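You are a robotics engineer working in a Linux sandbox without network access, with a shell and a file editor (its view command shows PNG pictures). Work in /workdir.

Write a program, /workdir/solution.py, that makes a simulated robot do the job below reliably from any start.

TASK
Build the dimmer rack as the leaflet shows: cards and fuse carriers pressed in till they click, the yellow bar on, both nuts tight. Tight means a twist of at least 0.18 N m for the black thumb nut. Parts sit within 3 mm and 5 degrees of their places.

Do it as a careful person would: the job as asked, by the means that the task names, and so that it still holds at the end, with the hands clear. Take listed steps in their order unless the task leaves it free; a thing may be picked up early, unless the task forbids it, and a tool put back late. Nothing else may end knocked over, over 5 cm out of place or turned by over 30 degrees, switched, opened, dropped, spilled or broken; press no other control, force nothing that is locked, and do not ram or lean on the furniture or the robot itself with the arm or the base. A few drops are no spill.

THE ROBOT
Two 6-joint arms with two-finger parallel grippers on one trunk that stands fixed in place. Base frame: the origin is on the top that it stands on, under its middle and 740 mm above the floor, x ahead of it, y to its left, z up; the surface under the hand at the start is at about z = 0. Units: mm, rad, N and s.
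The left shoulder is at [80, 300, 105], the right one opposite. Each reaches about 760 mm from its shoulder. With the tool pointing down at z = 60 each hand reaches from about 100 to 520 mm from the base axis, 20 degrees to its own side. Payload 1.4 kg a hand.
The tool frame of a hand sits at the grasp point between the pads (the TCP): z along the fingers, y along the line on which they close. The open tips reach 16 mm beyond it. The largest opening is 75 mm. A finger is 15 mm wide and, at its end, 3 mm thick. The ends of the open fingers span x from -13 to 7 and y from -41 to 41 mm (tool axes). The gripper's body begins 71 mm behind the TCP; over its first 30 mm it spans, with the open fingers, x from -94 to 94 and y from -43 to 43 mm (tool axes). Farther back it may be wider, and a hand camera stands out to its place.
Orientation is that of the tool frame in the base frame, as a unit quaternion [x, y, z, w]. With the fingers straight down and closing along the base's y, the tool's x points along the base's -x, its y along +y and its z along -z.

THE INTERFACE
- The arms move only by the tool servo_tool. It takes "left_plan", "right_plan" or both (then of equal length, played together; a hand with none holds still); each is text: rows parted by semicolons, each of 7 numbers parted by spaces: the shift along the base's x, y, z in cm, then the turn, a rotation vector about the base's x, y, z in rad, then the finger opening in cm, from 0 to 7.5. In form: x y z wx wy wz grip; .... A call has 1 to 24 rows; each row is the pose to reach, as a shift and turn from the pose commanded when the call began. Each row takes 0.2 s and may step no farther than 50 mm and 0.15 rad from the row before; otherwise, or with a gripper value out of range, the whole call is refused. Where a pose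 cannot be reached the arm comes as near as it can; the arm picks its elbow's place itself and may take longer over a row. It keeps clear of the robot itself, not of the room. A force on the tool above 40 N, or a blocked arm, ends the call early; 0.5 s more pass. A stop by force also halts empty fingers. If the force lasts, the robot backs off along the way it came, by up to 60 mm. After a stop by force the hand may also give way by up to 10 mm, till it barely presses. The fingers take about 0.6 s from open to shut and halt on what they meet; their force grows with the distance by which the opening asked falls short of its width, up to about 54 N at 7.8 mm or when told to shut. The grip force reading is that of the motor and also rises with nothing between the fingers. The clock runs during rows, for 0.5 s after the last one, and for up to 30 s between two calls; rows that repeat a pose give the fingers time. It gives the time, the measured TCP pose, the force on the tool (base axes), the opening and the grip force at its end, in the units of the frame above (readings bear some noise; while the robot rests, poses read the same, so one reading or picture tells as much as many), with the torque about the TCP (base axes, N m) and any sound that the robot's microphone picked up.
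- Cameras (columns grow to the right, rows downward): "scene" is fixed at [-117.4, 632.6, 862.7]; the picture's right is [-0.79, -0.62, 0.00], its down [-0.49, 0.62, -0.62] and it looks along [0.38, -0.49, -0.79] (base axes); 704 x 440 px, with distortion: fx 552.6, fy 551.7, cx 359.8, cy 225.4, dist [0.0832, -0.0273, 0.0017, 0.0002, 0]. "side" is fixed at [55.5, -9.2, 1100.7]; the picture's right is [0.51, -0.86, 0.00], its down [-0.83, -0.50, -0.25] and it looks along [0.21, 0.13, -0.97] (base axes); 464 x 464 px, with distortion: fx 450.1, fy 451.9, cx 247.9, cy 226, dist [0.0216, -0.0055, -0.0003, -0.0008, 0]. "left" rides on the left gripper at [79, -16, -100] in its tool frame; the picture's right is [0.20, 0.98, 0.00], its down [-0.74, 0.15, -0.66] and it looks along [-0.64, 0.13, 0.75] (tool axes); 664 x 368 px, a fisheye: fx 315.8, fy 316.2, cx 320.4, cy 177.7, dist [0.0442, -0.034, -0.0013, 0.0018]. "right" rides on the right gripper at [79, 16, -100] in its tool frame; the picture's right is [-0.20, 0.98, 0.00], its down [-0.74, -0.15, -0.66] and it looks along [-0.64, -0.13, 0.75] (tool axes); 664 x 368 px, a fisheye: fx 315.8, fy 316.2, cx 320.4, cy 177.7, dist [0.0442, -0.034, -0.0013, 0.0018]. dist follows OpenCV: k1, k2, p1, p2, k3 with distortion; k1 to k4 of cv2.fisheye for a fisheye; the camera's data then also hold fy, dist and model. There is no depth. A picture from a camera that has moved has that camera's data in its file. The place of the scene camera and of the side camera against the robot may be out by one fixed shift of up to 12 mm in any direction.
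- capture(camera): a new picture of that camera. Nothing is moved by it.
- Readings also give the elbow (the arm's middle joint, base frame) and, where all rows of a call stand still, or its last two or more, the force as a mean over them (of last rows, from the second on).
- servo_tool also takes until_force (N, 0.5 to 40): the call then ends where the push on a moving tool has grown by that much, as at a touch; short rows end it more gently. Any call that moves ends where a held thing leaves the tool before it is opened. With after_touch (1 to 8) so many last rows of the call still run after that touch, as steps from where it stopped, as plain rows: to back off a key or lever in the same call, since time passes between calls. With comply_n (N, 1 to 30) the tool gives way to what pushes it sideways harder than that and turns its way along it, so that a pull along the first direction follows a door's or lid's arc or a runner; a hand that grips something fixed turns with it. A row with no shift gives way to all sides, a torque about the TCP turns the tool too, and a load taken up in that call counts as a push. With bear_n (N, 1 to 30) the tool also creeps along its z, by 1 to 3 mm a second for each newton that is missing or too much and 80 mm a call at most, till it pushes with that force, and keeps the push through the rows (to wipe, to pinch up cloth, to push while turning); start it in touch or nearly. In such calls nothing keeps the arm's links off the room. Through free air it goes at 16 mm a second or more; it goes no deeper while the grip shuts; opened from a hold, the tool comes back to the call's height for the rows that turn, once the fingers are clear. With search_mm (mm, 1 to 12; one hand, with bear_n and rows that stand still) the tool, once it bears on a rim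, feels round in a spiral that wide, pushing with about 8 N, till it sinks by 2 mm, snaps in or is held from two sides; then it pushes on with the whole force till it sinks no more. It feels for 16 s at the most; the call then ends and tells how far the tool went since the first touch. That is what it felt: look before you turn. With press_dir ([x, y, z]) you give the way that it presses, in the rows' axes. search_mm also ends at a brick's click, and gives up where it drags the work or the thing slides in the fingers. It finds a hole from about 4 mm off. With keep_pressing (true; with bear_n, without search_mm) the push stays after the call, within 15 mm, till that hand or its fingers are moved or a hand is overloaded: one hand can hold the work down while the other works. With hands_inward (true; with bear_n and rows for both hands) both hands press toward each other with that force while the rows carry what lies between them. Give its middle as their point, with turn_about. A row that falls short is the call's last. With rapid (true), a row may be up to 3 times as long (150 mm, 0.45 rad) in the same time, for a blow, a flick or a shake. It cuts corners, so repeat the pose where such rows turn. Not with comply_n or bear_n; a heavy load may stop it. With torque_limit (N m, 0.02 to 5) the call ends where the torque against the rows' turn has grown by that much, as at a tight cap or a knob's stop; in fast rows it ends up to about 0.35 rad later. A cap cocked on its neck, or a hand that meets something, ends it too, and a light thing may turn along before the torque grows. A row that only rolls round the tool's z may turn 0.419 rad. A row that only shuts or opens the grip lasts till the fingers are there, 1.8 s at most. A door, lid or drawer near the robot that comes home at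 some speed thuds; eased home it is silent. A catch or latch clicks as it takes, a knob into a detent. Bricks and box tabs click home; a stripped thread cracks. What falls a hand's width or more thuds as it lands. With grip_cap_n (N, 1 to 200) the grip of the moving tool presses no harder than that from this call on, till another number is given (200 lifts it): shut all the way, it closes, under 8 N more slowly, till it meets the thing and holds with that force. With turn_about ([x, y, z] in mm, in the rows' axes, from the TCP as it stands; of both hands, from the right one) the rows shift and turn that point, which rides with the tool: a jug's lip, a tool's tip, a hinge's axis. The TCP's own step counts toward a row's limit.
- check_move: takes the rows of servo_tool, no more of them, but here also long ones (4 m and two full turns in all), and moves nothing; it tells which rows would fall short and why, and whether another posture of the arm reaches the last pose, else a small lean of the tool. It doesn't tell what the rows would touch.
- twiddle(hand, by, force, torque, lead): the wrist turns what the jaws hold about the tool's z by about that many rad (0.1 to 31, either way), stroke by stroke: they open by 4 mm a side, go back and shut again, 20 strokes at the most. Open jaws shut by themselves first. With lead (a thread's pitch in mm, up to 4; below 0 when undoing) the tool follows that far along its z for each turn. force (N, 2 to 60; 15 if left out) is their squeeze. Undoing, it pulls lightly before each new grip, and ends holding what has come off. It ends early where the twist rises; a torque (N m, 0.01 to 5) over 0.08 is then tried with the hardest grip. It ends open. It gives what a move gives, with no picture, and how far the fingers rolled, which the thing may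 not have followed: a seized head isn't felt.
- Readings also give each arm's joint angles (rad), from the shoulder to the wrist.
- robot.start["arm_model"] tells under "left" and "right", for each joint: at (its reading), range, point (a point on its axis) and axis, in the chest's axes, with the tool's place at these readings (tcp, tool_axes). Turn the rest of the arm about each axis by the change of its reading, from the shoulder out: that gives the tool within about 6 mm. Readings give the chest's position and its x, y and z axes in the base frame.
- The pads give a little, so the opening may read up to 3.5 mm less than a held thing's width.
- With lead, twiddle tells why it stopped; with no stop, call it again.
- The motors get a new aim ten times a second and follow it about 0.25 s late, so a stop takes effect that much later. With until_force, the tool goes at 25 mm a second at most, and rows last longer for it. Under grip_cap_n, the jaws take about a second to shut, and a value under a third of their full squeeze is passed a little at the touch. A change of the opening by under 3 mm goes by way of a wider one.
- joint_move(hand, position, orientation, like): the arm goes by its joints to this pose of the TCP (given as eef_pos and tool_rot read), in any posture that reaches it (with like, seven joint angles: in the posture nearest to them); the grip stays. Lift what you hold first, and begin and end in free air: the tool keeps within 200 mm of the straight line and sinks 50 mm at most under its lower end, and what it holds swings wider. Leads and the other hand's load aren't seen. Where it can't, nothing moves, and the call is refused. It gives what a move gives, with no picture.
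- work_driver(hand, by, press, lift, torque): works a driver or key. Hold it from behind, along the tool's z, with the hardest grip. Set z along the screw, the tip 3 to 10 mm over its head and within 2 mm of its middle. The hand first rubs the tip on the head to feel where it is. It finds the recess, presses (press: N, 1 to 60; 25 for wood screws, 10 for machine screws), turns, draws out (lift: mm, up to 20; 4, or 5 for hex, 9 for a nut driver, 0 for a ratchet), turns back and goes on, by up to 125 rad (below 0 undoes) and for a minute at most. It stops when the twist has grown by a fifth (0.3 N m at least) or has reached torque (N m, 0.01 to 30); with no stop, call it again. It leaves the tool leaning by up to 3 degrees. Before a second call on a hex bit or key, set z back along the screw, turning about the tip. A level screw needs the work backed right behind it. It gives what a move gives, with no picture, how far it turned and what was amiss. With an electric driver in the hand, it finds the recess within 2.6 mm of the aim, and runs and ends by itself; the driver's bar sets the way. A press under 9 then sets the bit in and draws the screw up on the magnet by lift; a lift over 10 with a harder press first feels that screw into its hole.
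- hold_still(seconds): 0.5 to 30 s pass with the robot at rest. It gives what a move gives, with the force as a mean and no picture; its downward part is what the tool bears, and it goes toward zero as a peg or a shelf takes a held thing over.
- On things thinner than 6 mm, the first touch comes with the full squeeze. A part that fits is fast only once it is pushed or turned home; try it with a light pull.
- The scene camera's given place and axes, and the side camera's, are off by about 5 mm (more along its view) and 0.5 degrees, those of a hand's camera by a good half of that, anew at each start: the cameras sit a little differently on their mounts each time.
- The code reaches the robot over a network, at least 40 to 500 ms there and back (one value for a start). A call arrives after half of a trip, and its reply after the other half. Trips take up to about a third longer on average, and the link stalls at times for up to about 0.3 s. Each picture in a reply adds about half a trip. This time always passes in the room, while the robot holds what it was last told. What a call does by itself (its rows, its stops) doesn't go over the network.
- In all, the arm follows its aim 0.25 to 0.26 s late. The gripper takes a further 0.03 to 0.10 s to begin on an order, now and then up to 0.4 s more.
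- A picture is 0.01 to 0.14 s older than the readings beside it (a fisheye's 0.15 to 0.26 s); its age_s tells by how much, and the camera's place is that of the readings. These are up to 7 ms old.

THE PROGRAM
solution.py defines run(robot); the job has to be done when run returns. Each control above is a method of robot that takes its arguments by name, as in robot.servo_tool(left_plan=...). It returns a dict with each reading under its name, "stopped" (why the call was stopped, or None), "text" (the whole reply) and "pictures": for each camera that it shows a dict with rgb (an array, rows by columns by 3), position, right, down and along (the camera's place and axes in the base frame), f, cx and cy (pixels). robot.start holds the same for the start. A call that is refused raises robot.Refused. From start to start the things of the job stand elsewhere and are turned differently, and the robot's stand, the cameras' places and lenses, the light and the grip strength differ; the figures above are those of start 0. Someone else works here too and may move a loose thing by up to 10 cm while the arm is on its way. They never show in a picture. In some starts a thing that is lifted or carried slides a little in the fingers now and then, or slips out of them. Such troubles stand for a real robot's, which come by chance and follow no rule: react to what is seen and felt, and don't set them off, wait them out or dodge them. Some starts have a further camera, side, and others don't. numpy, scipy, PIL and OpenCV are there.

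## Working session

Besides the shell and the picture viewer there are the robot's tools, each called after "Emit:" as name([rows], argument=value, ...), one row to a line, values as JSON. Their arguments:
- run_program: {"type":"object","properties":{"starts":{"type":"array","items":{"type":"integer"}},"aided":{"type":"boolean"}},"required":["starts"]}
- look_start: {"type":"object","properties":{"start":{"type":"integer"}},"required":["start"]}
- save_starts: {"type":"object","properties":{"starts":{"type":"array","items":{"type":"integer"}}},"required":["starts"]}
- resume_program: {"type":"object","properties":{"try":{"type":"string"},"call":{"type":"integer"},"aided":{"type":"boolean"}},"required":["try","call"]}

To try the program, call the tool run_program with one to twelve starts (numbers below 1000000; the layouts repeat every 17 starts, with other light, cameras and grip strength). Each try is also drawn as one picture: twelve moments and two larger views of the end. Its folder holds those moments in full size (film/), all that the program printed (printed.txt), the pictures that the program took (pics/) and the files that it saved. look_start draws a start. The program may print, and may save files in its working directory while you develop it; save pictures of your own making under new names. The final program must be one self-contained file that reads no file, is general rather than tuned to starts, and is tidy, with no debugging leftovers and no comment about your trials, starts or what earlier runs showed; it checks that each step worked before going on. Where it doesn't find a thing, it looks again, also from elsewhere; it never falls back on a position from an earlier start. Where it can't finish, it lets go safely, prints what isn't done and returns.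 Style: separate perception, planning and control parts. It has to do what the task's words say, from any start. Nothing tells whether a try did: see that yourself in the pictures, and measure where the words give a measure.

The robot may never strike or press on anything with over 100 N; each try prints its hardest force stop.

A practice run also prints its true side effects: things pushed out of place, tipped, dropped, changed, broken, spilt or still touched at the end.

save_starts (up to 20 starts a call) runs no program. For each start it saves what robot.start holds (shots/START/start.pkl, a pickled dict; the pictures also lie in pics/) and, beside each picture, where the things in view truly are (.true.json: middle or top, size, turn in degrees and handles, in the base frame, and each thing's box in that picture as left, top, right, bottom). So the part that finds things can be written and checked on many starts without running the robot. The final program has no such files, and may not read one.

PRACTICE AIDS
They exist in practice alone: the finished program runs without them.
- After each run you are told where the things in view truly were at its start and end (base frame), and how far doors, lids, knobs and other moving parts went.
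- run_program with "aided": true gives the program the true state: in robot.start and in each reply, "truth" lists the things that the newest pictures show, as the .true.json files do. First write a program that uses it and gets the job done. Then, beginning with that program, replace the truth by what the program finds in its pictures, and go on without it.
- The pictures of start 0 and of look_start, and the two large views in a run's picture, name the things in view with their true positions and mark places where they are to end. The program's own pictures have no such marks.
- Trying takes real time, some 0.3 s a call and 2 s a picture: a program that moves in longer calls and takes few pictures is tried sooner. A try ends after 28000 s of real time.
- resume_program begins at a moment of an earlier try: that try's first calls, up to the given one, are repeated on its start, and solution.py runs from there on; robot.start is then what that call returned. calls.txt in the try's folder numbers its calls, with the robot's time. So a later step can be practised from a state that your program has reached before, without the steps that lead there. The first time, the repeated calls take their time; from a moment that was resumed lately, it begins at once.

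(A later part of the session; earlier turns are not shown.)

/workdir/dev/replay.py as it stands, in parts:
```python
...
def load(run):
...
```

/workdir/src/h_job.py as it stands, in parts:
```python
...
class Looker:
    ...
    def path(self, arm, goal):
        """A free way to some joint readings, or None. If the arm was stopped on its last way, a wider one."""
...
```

View /workdir/tmp/a.png

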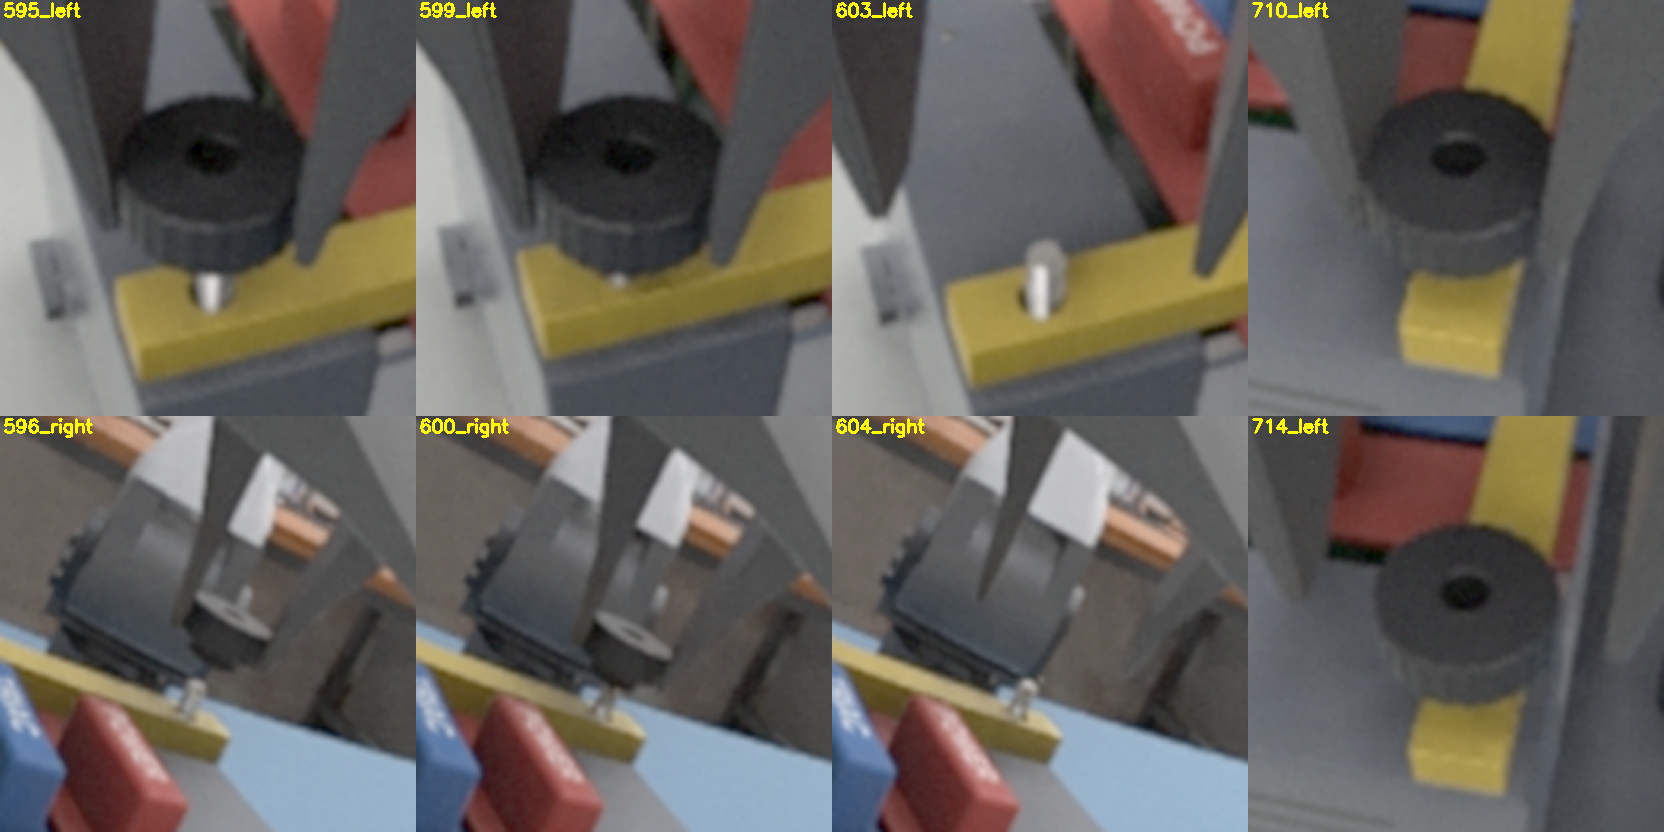

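```bash
cd /workdir; cat > tmp/ep.py <<'E'
import glob,sys,json,cv2,numpy as np,os
out=[]
for d in sorted(glob.glob('runs/032_start*')):
    L=[l.split() for l in open(d+'/calls.txt')];L=[(int(l[0]),float(l[1]),l[3][0]) for l in L if l and l[0].isdigit()]
    pics=sorted((int(os.path.basename(f).split('_')[0]),f) for f in glob.glob(d+'/pics/*.png') if 'left' in f or 'right' in f);pics=[p for p in pics if p[0]>0]
    pos=[np.array(json.load(open(f[:-4]+'.json'))['position']) for _,f in pics]
    # a look round: three or more pictures in a row, each taken from a new place after a short way
    last={};far=[]
    for k,(n,f) in enumerate(pics):
        h='left' in f;far.append(k>0 and 2<=n-pics[k-1][0]<=4 and (h not in last or np.linalg.norm(pos[k]-last[h])>60));last[h]=pos[k]
    eps=[];k=19
    while k<len(pics):
        j=k
        while j<len(pics) and far[j]: j+=1
        if j-k>=3: eps.append((k,j-k))
        k=j+1
    print(d[-5:],len(pics),[(pics[k][0],m) for k,m in eps][:8])
    if '10208' in d: eps=[e for e in eps if pics[e[0]][0]<600]
    for k,m in eps: out.append((d[-5:],[pics[i][1] for i in range(k-3,k+3)]))
rows=[]
for s,fs in out:
    ims=[]
    for f in fs:
        im=cv2.imread(f)[::-1,::-1];im=cv2.resize((255*(im/255)**.8).astype(np.uint8),None,fx=.45,fy=.45,interpolation=cv2.INTER_AREA);cv2.putText(im,s+' '+os.path.basename(f)[:5],(3,14),0,.5,(0,255,255),2);ims.append(im)
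    rows.append(np.hstack(ims))
print(len(rows))
for i in range(0,len(rows),9): cv2.imwrite('tmp/ep%d.png'%(i//9),np.vstack(rows[i:i+9]))
E
python3 tmp/ep.py; sed -n 1,14p runs/032_start10214/calls.txt | tr '\n' ';'
```

```text
10201 185 [(83, 7), (357, 8), (551, 4)]
10202 151 []
10203 170 []
10205 149 []
10207 151 []
10208 651 [(417, 4), (607, 9), (640, 19), (797, 12), (827, 25), (893, 6), (910, 43), (1019, 6)]
10210 204 [(62, 24), (512, 5)]
10211 159 []
10213 176 [(90, 7), (122, 3)]
10214 160 [(77, 7)]
10215 176 [(138, 4), (187, 5)]
10216 166 [(298, 4)]
12
1 3.2 s servo_tool;2 6.6 s servo_tool;3 12.4 s servo_tool;4 15.6 s servo_tool;5 21.6 s servo_tool;6 24.7 s servo_tool;7 25.2 s capture;8 29.1 s servo_tool;9 29.6 s capture;10 34.7 s servo_tool;11 35.2 s capture;12 41.1 s servo_tool;13 44.5 s servo_tool;14 45.0 s capture;
```

View /workdir/tmp/ep0.png

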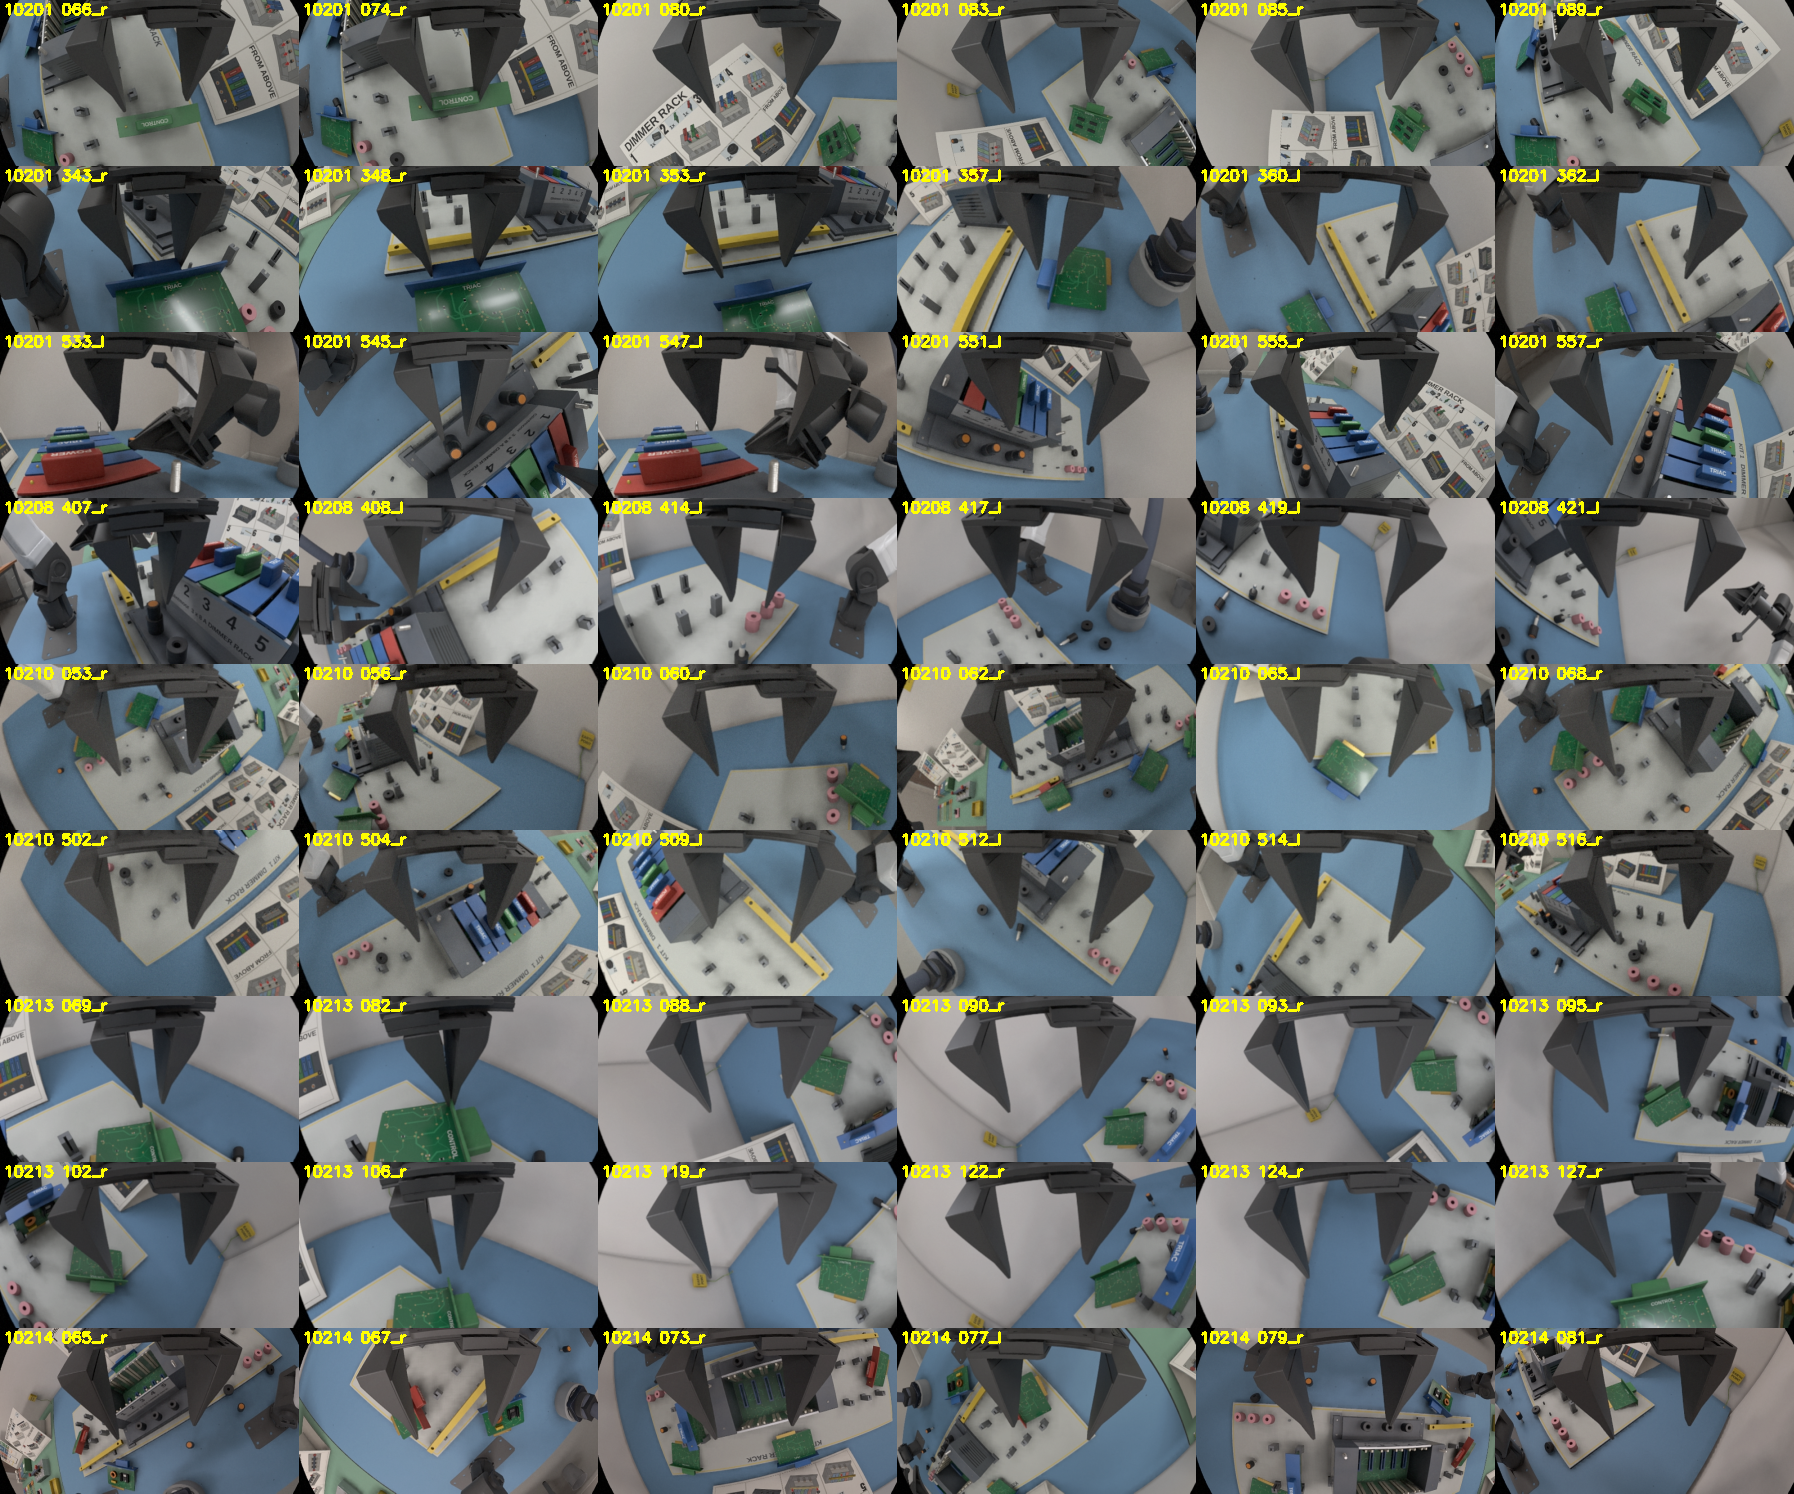

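View /workdir/tmp/ep1.png

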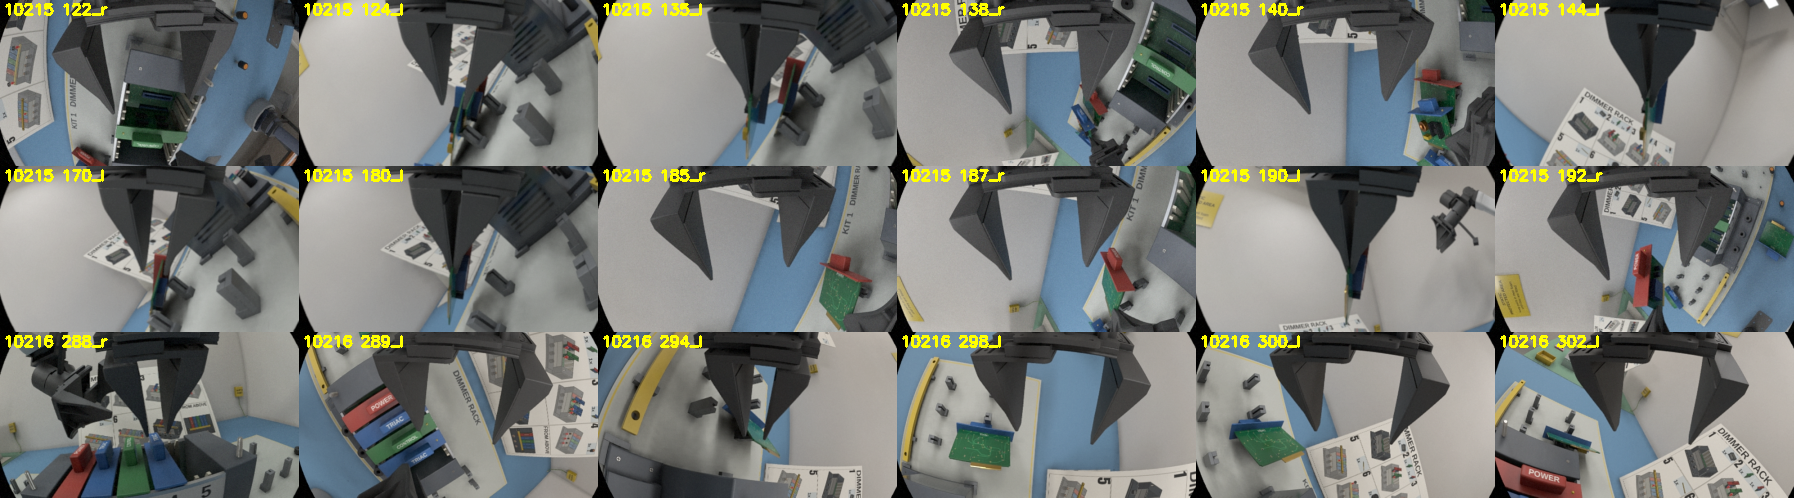

